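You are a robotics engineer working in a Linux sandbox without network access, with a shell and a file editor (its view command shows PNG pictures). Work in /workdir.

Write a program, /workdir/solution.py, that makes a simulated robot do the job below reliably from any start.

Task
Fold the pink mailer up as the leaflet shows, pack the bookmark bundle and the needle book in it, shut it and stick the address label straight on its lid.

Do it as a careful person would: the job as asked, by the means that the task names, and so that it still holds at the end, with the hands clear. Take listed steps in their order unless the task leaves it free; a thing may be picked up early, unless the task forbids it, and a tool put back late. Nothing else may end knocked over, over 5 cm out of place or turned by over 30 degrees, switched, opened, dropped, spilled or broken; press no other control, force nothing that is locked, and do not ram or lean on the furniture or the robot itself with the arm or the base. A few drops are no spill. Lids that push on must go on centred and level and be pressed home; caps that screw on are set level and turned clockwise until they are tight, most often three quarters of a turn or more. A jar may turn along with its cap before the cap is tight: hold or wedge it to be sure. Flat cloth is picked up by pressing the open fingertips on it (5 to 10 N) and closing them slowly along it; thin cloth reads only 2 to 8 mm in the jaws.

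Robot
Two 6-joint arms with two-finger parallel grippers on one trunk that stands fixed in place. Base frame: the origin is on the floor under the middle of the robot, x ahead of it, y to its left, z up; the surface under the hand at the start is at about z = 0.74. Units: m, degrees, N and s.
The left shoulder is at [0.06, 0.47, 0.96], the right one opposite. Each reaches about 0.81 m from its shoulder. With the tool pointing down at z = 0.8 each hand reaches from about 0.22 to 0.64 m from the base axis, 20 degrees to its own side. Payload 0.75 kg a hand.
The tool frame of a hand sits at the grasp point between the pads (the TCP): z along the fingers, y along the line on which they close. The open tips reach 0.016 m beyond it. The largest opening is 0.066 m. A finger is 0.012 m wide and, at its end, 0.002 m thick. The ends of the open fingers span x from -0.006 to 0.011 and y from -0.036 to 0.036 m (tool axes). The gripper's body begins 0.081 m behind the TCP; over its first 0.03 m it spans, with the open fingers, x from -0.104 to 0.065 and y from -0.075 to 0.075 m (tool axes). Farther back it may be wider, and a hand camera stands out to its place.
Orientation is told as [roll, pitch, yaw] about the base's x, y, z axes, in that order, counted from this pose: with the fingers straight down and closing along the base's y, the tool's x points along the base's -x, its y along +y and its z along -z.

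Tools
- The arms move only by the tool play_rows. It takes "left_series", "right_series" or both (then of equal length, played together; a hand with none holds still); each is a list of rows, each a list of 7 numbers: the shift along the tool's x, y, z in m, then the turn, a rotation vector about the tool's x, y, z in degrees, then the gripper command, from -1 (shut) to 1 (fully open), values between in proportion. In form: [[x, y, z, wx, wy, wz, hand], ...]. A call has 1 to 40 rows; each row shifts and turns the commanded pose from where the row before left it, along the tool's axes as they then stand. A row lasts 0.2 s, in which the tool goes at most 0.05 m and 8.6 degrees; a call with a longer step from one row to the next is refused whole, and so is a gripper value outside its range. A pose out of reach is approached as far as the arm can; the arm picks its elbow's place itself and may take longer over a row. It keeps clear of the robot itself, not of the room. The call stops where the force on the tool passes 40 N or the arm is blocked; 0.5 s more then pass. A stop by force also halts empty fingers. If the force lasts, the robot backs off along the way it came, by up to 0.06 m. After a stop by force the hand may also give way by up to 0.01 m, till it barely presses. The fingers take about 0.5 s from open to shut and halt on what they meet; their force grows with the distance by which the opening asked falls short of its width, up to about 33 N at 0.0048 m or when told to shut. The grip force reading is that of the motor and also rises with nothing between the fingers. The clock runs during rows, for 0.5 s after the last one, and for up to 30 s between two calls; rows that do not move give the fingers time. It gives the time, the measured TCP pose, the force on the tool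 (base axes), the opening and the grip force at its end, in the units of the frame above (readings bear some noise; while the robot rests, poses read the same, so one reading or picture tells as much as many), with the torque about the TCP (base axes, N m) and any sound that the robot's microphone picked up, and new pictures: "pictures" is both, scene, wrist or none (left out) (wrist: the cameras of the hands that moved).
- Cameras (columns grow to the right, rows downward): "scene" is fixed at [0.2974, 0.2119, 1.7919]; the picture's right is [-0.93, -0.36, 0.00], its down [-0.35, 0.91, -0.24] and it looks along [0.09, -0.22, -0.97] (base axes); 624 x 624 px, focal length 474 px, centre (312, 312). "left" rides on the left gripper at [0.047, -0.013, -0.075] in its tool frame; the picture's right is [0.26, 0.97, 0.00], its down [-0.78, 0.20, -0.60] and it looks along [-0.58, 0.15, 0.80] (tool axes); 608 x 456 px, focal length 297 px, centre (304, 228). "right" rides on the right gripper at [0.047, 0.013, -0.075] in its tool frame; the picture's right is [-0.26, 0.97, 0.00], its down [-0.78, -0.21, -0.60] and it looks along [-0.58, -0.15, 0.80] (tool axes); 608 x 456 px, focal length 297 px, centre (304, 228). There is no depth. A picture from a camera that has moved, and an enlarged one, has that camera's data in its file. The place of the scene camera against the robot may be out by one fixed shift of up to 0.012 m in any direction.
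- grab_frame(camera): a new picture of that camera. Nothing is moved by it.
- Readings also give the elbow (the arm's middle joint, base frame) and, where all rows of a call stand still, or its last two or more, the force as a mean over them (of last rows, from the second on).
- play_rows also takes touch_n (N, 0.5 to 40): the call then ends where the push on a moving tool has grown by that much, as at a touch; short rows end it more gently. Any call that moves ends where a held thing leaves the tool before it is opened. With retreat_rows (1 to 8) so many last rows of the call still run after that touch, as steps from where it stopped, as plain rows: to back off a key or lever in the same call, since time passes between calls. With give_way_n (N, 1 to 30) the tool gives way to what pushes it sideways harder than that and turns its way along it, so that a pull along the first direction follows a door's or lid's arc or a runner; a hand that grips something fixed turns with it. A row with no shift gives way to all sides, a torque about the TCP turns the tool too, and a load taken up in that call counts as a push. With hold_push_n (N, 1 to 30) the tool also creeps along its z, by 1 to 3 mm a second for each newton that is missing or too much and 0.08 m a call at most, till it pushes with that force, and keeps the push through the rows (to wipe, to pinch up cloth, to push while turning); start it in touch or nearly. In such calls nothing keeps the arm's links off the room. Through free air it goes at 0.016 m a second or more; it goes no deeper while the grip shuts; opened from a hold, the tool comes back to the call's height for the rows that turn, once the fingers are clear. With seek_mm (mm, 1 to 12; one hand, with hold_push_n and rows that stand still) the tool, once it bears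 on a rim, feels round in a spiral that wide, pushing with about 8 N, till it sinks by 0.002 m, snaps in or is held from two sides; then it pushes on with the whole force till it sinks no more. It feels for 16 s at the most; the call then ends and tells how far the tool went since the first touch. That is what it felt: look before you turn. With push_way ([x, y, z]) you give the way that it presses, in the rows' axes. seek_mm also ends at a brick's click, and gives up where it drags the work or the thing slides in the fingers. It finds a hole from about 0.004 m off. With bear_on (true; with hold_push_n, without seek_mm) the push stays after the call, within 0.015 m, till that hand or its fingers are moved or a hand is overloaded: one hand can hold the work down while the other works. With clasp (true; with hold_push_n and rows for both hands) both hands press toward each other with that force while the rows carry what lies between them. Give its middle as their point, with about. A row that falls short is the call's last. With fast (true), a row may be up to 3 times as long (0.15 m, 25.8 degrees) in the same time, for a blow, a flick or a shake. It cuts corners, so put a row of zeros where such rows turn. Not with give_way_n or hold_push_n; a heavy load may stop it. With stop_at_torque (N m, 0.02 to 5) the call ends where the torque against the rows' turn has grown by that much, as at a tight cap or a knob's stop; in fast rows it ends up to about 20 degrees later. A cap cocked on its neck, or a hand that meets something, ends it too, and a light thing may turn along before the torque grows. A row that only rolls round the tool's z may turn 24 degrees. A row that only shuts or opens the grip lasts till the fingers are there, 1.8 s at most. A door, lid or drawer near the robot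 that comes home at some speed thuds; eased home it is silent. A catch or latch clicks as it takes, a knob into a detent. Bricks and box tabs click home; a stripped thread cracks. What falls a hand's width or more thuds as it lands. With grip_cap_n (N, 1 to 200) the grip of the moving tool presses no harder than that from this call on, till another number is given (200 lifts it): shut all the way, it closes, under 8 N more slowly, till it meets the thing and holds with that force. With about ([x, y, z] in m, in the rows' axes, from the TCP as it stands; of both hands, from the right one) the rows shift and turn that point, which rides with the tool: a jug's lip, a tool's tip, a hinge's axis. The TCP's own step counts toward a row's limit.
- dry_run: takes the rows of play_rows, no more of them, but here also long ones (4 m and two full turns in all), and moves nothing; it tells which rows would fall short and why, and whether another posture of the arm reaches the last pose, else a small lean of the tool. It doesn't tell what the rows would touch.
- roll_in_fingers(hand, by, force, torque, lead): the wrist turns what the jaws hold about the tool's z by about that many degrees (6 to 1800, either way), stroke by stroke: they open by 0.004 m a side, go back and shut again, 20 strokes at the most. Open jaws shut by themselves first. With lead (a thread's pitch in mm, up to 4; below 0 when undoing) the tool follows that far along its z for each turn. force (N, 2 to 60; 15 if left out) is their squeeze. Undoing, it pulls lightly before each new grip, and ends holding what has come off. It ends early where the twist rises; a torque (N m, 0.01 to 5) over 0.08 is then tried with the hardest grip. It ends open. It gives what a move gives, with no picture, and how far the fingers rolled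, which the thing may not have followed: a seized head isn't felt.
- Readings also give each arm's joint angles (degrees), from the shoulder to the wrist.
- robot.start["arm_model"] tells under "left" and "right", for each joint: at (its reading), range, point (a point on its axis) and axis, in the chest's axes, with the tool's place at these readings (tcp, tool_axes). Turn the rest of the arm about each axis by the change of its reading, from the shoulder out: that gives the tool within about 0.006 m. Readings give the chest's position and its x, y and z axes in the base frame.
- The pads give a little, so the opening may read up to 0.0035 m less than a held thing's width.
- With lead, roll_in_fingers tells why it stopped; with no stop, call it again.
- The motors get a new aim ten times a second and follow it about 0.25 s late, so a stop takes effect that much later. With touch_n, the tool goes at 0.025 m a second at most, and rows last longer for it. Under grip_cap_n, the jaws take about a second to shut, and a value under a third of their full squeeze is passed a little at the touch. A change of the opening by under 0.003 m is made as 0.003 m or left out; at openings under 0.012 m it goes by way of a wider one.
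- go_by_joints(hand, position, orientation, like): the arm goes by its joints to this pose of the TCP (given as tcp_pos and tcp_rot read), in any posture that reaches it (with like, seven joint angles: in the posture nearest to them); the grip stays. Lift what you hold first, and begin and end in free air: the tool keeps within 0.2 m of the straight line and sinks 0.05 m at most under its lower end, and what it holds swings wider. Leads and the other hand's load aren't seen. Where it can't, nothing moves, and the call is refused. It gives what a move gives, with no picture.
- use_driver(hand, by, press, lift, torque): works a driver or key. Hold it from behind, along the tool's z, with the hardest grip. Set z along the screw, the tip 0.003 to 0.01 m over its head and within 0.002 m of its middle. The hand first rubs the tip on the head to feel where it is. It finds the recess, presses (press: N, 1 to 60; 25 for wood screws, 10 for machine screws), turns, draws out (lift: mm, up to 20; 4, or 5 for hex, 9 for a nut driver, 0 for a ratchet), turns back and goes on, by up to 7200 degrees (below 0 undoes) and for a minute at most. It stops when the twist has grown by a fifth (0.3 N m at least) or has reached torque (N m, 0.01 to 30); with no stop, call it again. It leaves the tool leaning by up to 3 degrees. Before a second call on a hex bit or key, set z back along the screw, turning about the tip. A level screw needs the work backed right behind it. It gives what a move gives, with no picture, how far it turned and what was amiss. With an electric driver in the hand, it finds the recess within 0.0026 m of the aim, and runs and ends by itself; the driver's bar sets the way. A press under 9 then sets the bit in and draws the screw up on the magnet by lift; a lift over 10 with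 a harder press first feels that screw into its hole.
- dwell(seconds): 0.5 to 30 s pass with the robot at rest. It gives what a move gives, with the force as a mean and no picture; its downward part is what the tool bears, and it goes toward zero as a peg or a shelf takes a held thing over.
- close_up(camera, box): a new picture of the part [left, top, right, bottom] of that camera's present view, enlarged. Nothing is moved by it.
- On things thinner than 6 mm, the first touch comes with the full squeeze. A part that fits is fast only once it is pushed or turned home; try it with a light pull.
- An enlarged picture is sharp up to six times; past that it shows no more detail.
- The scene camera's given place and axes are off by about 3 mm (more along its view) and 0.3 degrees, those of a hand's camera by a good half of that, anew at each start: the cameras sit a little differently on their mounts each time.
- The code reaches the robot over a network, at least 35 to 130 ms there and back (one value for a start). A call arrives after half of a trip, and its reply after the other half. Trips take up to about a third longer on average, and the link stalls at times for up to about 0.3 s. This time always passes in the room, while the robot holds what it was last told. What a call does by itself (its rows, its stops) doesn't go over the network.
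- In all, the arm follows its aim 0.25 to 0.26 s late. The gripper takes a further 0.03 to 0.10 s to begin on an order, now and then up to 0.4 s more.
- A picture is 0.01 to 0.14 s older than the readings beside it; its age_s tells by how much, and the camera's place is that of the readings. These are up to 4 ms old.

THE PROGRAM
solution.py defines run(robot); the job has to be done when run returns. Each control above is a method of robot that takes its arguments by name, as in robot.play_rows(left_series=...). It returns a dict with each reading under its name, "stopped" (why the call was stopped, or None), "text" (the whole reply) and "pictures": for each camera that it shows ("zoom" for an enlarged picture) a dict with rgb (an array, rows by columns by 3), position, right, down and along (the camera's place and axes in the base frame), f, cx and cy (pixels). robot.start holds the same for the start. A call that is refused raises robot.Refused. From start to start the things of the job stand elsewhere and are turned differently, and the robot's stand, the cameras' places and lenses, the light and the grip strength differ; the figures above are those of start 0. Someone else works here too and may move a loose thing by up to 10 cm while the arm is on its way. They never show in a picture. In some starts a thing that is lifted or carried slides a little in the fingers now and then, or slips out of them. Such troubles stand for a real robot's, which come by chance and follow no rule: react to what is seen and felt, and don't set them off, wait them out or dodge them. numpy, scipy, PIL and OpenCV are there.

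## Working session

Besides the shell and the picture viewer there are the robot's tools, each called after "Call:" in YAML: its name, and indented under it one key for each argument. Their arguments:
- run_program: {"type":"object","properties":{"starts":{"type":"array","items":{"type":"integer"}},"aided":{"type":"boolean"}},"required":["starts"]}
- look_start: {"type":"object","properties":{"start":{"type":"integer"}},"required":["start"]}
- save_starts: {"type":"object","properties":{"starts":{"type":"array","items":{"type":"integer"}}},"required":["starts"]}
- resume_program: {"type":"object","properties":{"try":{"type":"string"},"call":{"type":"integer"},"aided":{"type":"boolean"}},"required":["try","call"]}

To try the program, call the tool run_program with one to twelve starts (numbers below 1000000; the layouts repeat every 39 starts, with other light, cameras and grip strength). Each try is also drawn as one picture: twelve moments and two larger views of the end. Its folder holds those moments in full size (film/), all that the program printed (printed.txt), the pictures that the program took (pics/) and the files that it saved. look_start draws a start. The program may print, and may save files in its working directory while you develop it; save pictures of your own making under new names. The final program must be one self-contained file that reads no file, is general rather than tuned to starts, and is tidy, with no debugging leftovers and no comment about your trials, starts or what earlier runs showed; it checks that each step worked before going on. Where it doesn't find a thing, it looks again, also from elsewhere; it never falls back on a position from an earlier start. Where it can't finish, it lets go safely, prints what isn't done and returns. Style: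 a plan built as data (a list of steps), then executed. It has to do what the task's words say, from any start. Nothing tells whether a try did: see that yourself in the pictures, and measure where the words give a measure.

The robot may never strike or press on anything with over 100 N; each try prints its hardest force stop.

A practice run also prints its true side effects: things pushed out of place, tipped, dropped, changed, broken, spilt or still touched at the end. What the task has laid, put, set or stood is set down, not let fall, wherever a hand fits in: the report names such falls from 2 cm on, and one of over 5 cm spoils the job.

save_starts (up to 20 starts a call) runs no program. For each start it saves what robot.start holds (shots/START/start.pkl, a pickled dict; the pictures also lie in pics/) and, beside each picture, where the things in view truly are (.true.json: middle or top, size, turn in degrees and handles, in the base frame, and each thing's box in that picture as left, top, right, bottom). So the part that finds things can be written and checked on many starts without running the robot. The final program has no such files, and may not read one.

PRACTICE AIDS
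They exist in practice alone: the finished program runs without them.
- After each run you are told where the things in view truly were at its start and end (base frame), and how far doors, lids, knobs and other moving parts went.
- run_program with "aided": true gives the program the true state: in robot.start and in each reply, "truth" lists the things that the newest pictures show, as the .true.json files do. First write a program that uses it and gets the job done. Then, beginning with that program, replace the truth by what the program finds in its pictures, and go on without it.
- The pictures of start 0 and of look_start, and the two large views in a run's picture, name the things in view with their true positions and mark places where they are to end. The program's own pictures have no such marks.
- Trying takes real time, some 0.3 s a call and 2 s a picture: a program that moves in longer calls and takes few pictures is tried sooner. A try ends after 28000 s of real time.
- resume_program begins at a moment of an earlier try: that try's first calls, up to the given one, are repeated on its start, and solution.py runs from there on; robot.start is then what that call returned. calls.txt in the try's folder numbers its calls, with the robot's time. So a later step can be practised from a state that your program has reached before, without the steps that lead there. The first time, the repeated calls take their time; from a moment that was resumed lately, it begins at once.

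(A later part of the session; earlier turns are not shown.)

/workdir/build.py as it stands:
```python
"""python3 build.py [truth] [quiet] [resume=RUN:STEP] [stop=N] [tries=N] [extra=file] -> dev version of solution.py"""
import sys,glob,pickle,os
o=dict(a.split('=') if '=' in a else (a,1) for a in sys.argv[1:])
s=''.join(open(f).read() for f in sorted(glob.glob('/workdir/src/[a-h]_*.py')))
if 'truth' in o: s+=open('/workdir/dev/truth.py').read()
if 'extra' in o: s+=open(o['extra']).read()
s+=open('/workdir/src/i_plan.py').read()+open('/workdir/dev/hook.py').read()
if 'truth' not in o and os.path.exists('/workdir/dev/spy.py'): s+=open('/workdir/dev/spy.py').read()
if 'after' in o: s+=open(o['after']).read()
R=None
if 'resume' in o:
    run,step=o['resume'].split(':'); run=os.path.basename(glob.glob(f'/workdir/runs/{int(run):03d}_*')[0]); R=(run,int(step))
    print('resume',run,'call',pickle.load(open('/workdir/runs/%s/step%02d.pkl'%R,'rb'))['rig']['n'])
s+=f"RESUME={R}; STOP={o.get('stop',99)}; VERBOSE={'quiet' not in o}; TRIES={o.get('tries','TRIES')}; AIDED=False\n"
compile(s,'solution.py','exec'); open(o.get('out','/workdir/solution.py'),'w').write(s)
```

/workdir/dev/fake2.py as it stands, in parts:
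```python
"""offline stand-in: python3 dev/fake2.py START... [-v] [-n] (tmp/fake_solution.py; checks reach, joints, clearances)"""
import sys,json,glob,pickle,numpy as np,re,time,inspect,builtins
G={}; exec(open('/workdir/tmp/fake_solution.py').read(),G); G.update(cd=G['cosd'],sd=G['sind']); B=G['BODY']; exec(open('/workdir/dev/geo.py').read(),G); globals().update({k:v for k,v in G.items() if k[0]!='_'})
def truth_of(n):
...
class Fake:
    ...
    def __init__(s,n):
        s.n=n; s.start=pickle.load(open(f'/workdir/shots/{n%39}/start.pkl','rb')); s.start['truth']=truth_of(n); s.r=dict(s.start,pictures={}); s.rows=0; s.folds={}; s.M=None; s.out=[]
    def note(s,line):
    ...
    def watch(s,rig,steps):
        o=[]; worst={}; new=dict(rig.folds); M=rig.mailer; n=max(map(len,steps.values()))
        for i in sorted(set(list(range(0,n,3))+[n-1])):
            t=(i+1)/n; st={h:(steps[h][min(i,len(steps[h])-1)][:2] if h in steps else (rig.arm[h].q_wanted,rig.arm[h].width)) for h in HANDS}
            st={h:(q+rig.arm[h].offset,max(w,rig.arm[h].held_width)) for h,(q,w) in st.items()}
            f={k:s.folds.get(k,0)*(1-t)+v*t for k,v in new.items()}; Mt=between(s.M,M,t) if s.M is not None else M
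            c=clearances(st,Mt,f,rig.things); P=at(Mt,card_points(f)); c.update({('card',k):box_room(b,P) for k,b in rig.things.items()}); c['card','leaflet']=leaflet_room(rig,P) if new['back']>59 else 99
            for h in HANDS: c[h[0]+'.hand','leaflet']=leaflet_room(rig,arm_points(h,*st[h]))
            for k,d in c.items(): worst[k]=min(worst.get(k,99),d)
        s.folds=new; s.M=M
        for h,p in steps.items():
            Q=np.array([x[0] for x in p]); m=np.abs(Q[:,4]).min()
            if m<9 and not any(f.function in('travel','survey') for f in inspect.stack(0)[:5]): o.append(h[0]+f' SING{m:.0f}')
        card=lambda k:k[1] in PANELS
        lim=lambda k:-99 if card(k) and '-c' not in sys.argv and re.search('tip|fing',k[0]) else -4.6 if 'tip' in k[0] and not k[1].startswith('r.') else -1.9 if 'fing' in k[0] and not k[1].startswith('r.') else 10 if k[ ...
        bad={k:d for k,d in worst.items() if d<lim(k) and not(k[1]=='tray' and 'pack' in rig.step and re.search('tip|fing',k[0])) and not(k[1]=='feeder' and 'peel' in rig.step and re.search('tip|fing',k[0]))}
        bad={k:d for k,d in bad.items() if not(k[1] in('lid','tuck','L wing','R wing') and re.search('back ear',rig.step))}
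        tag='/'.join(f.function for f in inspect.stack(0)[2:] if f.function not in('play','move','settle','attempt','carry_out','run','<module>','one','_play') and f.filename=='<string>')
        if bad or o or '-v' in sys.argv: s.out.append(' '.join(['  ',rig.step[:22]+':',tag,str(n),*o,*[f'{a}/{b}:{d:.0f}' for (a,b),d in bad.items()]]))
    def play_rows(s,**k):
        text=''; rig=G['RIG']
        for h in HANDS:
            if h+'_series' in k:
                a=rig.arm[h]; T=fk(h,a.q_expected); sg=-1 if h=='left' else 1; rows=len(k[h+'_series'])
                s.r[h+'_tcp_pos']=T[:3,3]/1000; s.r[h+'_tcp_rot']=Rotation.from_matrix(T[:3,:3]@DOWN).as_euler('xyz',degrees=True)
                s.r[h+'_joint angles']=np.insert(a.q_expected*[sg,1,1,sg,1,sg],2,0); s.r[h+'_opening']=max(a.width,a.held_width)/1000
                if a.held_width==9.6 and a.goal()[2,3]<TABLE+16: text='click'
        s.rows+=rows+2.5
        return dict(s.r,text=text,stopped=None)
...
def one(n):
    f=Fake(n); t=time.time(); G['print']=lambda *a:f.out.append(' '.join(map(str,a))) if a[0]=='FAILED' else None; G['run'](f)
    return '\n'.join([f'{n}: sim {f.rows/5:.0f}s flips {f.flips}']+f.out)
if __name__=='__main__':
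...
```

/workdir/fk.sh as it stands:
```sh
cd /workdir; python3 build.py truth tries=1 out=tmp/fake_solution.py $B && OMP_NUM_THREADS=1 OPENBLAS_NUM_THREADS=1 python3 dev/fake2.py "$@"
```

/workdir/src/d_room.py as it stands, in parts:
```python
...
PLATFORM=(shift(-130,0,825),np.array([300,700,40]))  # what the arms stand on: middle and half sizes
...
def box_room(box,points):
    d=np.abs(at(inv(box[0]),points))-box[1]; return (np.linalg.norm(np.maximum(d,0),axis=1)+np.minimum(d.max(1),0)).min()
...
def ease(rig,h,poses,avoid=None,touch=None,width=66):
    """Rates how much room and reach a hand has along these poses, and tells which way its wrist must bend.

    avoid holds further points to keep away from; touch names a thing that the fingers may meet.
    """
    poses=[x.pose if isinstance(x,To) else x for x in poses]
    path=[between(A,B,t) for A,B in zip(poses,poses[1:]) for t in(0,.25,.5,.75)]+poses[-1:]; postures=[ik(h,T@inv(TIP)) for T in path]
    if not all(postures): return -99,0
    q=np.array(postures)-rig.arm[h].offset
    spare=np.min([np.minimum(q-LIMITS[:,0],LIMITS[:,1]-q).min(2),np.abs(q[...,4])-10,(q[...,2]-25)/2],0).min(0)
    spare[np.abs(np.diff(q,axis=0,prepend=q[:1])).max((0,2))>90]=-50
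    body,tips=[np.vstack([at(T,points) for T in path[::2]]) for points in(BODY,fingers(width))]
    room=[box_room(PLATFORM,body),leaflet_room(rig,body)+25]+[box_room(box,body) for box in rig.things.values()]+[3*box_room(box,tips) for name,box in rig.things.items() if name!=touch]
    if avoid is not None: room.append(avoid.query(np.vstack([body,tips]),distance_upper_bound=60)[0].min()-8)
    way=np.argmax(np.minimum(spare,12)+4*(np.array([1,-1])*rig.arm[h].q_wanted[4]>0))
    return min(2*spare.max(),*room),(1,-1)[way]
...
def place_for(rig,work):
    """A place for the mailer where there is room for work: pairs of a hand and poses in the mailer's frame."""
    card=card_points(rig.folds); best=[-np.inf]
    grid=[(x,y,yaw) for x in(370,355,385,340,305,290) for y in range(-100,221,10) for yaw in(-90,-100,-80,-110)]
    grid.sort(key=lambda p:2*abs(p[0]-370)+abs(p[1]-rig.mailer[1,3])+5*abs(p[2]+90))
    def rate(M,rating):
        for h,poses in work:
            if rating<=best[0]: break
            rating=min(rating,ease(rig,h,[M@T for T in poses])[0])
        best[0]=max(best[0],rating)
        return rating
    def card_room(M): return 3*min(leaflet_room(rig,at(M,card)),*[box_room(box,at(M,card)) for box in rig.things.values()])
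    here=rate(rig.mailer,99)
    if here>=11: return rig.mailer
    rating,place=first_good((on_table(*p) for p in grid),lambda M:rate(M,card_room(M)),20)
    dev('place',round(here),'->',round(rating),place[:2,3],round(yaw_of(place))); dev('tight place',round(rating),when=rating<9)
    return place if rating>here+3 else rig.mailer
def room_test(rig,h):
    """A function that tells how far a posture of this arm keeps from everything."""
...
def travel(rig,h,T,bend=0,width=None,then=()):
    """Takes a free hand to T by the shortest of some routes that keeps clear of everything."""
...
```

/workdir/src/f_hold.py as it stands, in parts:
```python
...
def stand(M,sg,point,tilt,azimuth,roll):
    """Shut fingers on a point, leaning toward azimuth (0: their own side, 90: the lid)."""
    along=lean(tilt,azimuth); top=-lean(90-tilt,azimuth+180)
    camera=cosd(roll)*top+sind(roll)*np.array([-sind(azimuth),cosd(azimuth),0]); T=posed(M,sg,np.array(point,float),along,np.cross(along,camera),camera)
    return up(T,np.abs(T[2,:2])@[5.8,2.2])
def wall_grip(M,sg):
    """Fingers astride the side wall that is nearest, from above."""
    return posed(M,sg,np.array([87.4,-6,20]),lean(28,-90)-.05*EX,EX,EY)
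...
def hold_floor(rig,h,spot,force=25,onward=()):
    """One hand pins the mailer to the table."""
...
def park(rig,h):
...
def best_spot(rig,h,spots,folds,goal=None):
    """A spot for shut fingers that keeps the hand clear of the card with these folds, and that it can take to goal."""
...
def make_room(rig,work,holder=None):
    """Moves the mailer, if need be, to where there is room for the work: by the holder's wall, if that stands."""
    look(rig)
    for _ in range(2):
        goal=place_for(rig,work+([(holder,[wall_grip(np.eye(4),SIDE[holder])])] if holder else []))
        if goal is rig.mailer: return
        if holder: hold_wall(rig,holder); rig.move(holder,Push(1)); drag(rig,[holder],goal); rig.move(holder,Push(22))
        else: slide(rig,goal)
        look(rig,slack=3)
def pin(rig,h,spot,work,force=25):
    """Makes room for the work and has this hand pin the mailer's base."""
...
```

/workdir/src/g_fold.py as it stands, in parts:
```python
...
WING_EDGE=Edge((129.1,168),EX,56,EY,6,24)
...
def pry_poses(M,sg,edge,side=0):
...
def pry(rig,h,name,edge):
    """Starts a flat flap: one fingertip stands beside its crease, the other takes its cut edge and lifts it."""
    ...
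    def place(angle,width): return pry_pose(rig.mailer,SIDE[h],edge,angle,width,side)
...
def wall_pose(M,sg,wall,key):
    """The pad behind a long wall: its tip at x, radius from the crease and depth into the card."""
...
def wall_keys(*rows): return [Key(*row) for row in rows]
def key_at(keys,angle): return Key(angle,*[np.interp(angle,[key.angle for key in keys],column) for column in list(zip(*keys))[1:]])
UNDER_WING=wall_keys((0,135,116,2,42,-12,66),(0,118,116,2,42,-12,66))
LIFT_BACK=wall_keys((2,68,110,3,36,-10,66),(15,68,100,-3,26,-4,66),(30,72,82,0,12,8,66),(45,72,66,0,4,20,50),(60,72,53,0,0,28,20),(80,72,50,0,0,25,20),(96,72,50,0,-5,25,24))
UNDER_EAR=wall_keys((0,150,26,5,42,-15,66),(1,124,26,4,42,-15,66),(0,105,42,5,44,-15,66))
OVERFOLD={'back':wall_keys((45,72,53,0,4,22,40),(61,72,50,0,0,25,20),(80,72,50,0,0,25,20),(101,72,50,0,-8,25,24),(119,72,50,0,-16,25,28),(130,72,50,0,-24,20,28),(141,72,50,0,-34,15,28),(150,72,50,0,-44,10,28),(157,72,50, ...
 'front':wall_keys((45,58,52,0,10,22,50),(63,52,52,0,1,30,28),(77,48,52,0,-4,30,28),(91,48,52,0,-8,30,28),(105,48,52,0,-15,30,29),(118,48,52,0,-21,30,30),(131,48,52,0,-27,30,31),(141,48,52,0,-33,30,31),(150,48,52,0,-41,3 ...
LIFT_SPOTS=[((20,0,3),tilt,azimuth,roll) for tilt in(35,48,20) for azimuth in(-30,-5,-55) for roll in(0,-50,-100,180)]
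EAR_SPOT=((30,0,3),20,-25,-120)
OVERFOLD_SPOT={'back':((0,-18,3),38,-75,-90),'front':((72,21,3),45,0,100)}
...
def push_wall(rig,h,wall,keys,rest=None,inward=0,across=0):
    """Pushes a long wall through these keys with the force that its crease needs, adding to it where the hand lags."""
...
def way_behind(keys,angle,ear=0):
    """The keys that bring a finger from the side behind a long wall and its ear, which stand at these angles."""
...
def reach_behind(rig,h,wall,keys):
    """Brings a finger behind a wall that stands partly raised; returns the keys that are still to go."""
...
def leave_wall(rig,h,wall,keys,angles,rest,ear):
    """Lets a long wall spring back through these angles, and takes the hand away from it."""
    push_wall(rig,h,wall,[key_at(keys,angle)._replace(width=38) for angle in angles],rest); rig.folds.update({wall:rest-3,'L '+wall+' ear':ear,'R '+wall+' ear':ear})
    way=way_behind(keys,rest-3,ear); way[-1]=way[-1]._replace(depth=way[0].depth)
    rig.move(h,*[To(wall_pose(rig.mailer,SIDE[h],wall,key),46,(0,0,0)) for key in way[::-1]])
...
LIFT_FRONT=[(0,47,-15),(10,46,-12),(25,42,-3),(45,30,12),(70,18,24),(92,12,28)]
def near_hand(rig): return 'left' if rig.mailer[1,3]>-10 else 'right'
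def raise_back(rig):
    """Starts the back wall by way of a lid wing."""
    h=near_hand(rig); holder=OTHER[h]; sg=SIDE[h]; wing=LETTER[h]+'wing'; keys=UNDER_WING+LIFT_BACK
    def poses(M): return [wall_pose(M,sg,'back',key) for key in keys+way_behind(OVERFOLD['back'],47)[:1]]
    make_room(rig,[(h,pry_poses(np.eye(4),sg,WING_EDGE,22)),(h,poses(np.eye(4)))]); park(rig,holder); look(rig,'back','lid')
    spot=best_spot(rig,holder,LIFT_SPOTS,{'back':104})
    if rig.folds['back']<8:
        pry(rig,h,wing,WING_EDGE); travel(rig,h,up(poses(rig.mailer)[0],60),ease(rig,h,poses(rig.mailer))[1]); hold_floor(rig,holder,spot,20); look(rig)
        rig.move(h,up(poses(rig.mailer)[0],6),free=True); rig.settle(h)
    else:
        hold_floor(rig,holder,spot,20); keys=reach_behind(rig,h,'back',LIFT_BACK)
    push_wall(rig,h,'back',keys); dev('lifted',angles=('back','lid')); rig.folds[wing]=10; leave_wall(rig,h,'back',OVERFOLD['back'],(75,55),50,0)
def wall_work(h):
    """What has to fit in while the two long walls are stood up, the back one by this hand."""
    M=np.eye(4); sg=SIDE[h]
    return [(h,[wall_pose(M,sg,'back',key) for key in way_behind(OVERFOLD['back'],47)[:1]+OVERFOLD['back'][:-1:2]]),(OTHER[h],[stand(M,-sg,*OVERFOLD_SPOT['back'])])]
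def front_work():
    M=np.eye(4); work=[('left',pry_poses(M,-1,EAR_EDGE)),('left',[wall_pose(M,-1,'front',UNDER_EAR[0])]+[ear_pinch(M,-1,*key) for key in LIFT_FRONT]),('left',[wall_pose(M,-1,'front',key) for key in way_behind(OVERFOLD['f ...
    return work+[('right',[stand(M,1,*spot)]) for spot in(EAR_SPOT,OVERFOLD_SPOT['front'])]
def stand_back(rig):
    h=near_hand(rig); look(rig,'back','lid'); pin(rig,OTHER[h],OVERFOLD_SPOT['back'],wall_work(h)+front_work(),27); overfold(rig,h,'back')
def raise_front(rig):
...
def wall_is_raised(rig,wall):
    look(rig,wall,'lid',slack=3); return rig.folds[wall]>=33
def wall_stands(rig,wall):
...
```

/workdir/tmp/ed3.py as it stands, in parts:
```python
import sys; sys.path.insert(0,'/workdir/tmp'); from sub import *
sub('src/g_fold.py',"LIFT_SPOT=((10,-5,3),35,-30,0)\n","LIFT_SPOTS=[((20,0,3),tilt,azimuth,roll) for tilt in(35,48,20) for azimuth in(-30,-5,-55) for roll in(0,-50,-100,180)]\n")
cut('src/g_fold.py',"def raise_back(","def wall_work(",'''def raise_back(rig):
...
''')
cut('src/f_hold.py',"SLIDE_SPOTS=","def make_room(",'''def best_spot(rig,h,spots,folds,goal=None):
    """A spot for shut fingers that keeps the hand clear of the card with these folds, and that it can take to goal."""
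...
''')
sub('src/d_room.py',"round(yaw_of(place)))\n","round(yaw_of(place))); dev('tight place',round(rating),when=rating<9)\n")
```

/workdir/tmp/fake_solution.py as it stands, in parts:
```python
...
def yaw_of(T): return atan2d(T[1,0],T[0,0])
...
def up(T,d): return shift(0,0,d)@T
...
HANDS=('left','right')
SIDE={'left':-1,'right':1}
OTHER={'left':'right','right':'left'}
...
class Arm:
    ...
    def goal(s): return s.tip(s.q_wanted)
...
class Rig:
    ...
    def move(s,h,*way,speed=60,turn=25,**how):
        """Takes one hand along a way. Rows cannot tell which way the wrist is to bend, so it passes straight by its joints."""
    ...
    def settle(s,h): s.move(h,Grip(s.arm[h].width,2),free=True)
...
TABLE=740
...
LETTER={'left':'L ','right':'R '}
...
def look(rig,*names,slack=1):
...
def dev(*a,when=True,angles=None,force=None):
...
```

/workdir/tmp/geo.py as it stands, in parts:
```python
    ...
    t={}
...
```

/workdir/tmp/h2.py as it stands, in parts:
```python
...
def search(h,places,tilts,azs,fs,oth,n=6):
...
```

```bash
cd /workdir; cat > tmp/ed4.py <<'EOF'
import sys; sys.path.insert(0,'/workdir/tmp'); from sub import *
cut('src/g_fold.py',"LIFT_SPOTS=","EAR_SPOT=","LIFT_SPOTS=[((10,y,3),tilt,azimuth,roll) for y in(-5,12) for tilt in(35,48,18) for azimuth in(-30,-5,-55,15) for roll in(0,-30,30,-70)]\n")
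cut('src/g_fold.py',"LIFT_BACK=","UNDER_EAR=","")
cut('src/g_fold.py',"OVERFOLD={'back':wall_keys(","(80,72,50,0,0,25,20)","OVERFOLD={'back':wall_keys((2,68,110,3,36,-10,66),(15,68,100,-3,26,-4,66),(30,72,82,0,12,8,66),(45,72,66,0,4,20,50),(60,72,53,0,0,28,20),(74,72,50,0,0,25,20),")
sub('src/g_fold.py',"(74,72,50,0,0,25,20),(80,72,50,0,0,25,20),(101,","(74,72,50,0,0,25,20),(88,72,50,0,-2,25,20),(103,")
sub('src/g_fold.py',"LIFT_SPOTS=[","LIFT_BACK=OVERFOLD['back'][:6]\nLIFT_SPOTS=[")
sub('src/g_fold.py',"keys+way_behind(OVERFOLD['back'],47)[:1]","keys+way_behind(LIFT_BACK,33)[:1]")
sub('src/g_fold.py',"{'back':104}","{'back':72}")
sub('src/g_fold.py',"leave_wall(rig,h,'back',OVERFOLD['back'],(75,55),50,0)","leave_wall(rig,h,'back',LIFT_BACK,(56,40),36,0)")
sub('src/g_fold.py',"way_behind(OVERFOLD['back'],47)[:1]+OVERFOLD['back'][:-1:2]","way_behind(LIFT_BACK,33)[:1]+OVERFOLD['back'][2:-1:2]")
sub('src/g_fold.py',"[key_at(keys,angle)._replace(width=38) for angle in angles]","[key._replace(width=max(key.width,38)) for key in(key_at(keys,angle) for angle in angles)]")
sub('src/g_fold.py',"return rig.folds[wall]>=33","return rig.folds[wall]>=(26 if wall=='back' else 33)")
sub('src/d_room.py',"room=[box_room(PLATFORM,body),","room=[box_room(PLATFORM,body),2*(body[:,2].min()-TABLE),")
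cut('dev/fake2.py',"        bad={k:d for k,d in bad.items() if not(k[1] in(","    def play_rows",'''        bad={k:d for k,d in bad.items() if not(k[1] in('lid','tuck','L wing','R wing') and (re.search('stand the back|back ear',rig.step) and 'push_wall' in [f.function for f in inspect.stack(0)] or 'back ear' in rig.step or 'stand the front' in rig.step and d>-4))}
        tag='/'.join(f.function for f in inspect.stack(0)[2:] if f.function not in('play','move','settle','attempt','carry_out','run','<module>','one','_play') and f.filename=='<string>')
        if '-v' in sys.argv and (bad or o): s.out.append(' '.join(['  ',rig.step[:22]+':',tag,str(n),*o,*[f'{a}/{b}:{d:.0f}' for (a,b),d in bad.items()]]))
        for k,d in [*bad.items(),*[((x[:6],''),0) for x in o]]:
            w=s.worst.setdefault(rig.step[:22],{})
            if d<w.get(k,(99,))[0]: w[k]=(d,tag.split('/')[-2] if '/' in tag else '')
''')
sub('dev/fake2.py',"s.out=[]","s.out=[]; s.worst={}")
sub('dev/fake2.py',"flips {f.flips}']+f.out)","flips {f.flips}']+f.out+[f'   {k}: '+' '.join(f'{a}/{b}:{d:.0f}({t})' for (a,b),(d,t) in w.items()) for k,w in f.worst.items()])")
EOF
python3 tmp/ed4.py; B="stop=6" sh fk.sh > tmp/fk.txt; cut -c1-200 tmp/fk.txt | head -120
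```

```text
0: sim 391s flips 4
1: sim 388s flips 5
2: sim 345s flips 2
  stand the back wall up: TROUBLE the left wrist cannot follow to [356.  21. 753.]
  raise the front wall: tight way right -3
  raise the front wall: tight way left -1
   stand the back wall up: card/tray:3(pin) r.rail/lid:-13(unpinch) r.rail/tuck:-14(unpinch) r.cam/lid:-9(unpinch) r.cam/tuck:-0(unpinch) r.cam/R wing:-1(unpinch) r.D405/tuck:-4(unpinch)
   raise the front wall: r.rail/tuck:-14(park) l.rail/lid:-6(pry) l.rail/tuck:-2(pry) l.cam/tuck:-5(pry)
3: sim 389s flips 4
  fold the left front ea: tight place 5
  fold the left front ea: tight place 5
4: sim 388s flips 4
5: sim 389s flips 4
  raise the front wall: tight way right -7
   stand the back wall up: card/tray:1(pin)
6: sim 389s flips 5
7: sim 386s flips 5
8: sim 393s flips 4
  raise the front wall: tight way right -3
9: sim 370s flips 5
   raise the back wall: r.hand/leaflet:-5(push_wall)
10: sim 364s flips 5
11: sim 363s flips 5
12: sim 384s flips 5
13: sim 398s flips 5
  raise the back wall: tight place 5
  raise the back wall: tight place 5
14: sim 370s flips 5
  stand the back wall up: tight way right -4
  fold the left front ea: tight way right -2
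   raise the back wall: card/feeder:1(make_room)
   fold the left front ea: r.rail/feeder:3(steady)
15: sim 388s flips 5
16: sim 384s flips 2
  fold the left front ea: tight way right 0
   raise the back wall: card/tray:2(make_room)
17: sim 386s flips 5
  fold the left front ea: tight place 5
  fold the left front ea: tight way right -2
  fold the left front ea: tight place 5
18: sim 369s flips 5
  stand the back wall up: tight way right -4
19: sim 364s flips 5
  raise the back wall: tight spot right 6 ((10, 12, 3), 18, -55, -30)
   stand the back wall up: r.rail/robot:10(pin)
20: sim 345s flips 5
  fold the left front ea: tight way right -2
21: sim 391s flips 4
   stand the back wall up: r.cam/feeder:-9(overfold)
   raise the front wall: r.cam/feeder:-9(park)
22: sim 353s flips 5
  raise the back wall: tight spot right 4 ((10, 12, 3), 48, -30, 30)
  fold the left front ea: tight way right -2
23: sim 391s flips 4
   fold the left front ea: r.cam/feeder:0(steady)
24: sim 359s flips 5
25: sim 385s flips 5
26: sim 396s flips 5
  stand the back wall up: tight way right 0
27: sim 370s flips 5
  fold the left front ea: tight way right -2
28: sim 375s flips 5
  raise the front wall: tight way right -1
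29: sim 394s flips 4
30: sim 366s flips 5
31: sim 340s flips 5
   raise the back wall: card/feeder:1(make_room)
32: sim 318s flips 5
33: sim 381s flips 4
34: sim 390s flips 5
   raise the back wall: card/tray:3(make_room)
35: sim 387s flips 5
  fold the left front ea: tight way right -2
   fold the left front ea: r.rail/feeder:2(steady)
36: sim 388s flips 5
  raise the back wall: tight spot left 5 ((120, 0, 3), 42, 80, 90)
  fold the left front ea: tight place 9
  fold the left front ea: tight way right -2
  fold the left front ea: tight place 9
37: sim 367s flips 5
38: sim 361s flips 5
```

```bash
cd /workdir; python3 - <<'EOF'
import sys; sys.path.insert(0,'/workdir/tmp'); from sub import *
sub('src/g_fold.py',"way_behind(LIFT_BACK,33)[:1]+OVERFOLD['back'][2:-1:2]]),","way_behind(LIFT_BACK,33)[:1]+OVERFOLD['back'][2:-1:2]+way_behind(OVERFOLD['back'],85,-22)[:1]]),")
EOF
B="stop=4" sh fk.sh 2 5 -n -v | grep -v "push [0-9]\|lift [0-9]" | cut -c1-200 | grep -A14 "== 2"
```

```text
  stand the back wall up: == 2 stand the back wall up
  stand the back wall up: place -40 -> 13 [340. -60.] -100
  stand the back wall up: spot left 16 ((170, 0, 3), 15, 0, 0)
  stand the back wall up: hold left
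  stand the back wall up: spot right 16 ((170, 0, 3), 15, 0, 0)
  stand the back wall up: hold right
   stand the back wall up: drag/slide/make_room/pin/stand_back 10 card/tray:3
  stand the back wall up: dragged left
  stand the back wall up: dragged right
  stand the back wall up: hold right
  stand the back wall up: TROUBLE the left wrist cannot follow to [356.  21. 753.]
   stand the back wall up: unpinch/withdraw 11 r.rail/lid:-13 r.rail/tuck:-14 r.cam/lid:-9 r.cam/tuck:-0 r.cam/R wing:-1 r.D405/tuck:-4
   stand the back wall up: let_go/withdraw 5 r.rail/lid:-11 r.rail/tuck:-14 r.cam/lid:-6 r.D405/tuck:-1
  raise the front wall: == 3 raise the front wall
  raise the front wall: tight way right -3
--
  stand the back wall up: == 2 stand the back wall up
  stand the back wall up: place -30 -> 13 [370. -60.] -90
  stand the back wall up: spot left 16 ((170, 0, 3), 15, 0, 0)
  stand the back wall up: hold left
  stand the back wall up: spot right 16 ((120, 0, 3), 15, 0, 90)
  stand the back wall up: hold right
  stand the back wall up: dragged left
  stand the back wall up: dragged right
  stand the back wall up: hold right
  stand the back wall up: by joints [ 0.  0.  0.  0. -0. -0.]
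  stand the back wall up: overfolded
  raise the front wall: == 3 raise the front wall
  raise the front wall: lag [0.2 0.1 0. ]
  raise the front wall: pinch L front ear 53.0
  raise the front wall: pried 53.0
```

```bash
cd /workdir; python3 - <<'EOF'
import sys; sys.path.insert(0,'/workdir/tmp'); from sub import *
sub('src/d_room.py','''"""A place for the mailer where there is room for work: pairs of a hand and poses in the mailer's frame."""''','''"""A rating and a place for the mailer with room for work: pairs of a hand and poses in the mailer's frame."""''')
sub('src/d_room.py',"if here>=11: return rig.mailer","if here>=12: return 21,rig.mailer")
sub('src/d_room.py',"""    dev('place',round(here),'->',round(rating),place[:2,3],round(yaw_of(place))); dev('tight place',round(rating),when=rating<9)
    return place if rating>here+3 else rig.mailer
""","""    return (rating,place) if rating>here+3 else (here,rig.mailer)
def handier(rig,work):
    \"\"\"The hand for which work(hand) finds the better place.\"\"\"
    return max(HANDS,key=lambda h:place_for(rig,work(h))[0])
""")
sub('src/f_hold.py',"goal=place_for(rig,work+([(holder,[wall_grip(np.eye(4),SIDE[holder])])] if holder else []))\n","rating,goal=place_for(rig,work+([(holder,[wall_grip(np.eye(4),SIDE[holder])])] if holder else []))\n        dev('place',round(rating),goal[:2,3],round(yaw_of(goal)),when=goal is not rig.mailer); dev('tight place',round(rating),when=rating<9)\n")
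cut('src/g_fold.py',"def near_hand(","def front_work(",'''def lift_poses(M,h): return [wall_pose(M,SIDE[h],'back',key) for key in UNDER_WING+LIFT_BACK+way_behind(LIFT_BACK,33)[:1]]
def lift_work(h): return [(h,pry_poses(np.eye(4),SIDE[h],WING_EDGE,22)),(h,lift_poses(np.eye(4),h))]
def raise_back(rig):
    """Starts the back wall by way of a lid wing."""
    look(rig,'back','lid'); h=handier(rig,lift_work); holder=OTHER[h]; wing=LETTER[h]+'wing'; make_room(rig,lift_work(h)); park(rig,holder)
    spot=best_spot(rig,holder,LIFT_SPOTS,{'back':72})
    if rig.folds['back']<8:
        pry(rig,h,wing,WING_EDGE); poses=lift_poses(rig.mailer,h); travel(rig,h,up(poses[0],60),ease(rig,h,poses)[1]); hold_floor(rig,holder,spot,20); look(rig)
        rig.move(h,up(lift_poses(rig.mailer,h)[0],6),free=True); rig.settle(h); keys=UNDER_WING+LIFT_BACK
    else:
        hold_floor(rig,holder,spot,20); keys=reach_behind(rig,h,'back',LIFT_BACK)
    push_wall(rig,h,'back',keys); dev('lifted',angles=('back','lid')); rig.folds[wing]=10; leave_wall(rig,h,'back',LIFT_BACK,(56,40),36,0)
def back_work(h):
    M=np.eye(4); sg=SIDE[h]; keys=OVERFOLD['back']; keys=way_behind(keys,33)+keys[3:6]+keys[7:-1:2]+way_behind(keys,85,-22)[::-2]
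    return [(h,[wall_pose(M,sg,'back',key) for key in keys]),(OTHER[h],[stand(M,-sg,*OVERFOLD_SPOT['back'])]),*front_work()]
''')
sub('src/g_fold.py',"h=near_hand(rig); look(rig,'back','lid'); pin(rig,OTHER[h],OVERFOLD_SPOT['back'],wall_work(h)+front_work(),27)","look(rig,'back','lid'); h=handier(rig,back_work); pin(rig,OTHER[h],OVERFOLD_SPOT['back'],back_work(h),27)")
EOF
time B="stop=5" sh fk.sh 2 5 7 8 21 13 9 14 24 3 10 17 | cut -c1-200
```

```text
2: sim 325s flips 1
   stand the back wall up: card/tray:0(pin)
5: sim 326s flips 3
  raise the front wall: tight way right -7
   stand the back wall up: card/tray:1(pin)
7: sim 329s flips 3
8: sim 326s flips 3
21: sim 331s flips 3
13: sim 330s flips 3
9: sim 308s flips 3
   raise the back wall: r.hand/leaflet:-5(push_wall)
14: sim 327s flips 3
   raise the back wall: card/feeder:1(make_room)
24: sim 298s flips 3
3: sim 326s flips 3
  raise the front wall: tight way right -7
10: sim 300s flips 3
17: sim 323s flips 3
real	2m16.491s
user	4m12.064s
sys	0m0.253s
```

```bash
cd /workdir; python3 build.py truth tries=2
```

```text
(no output)
```

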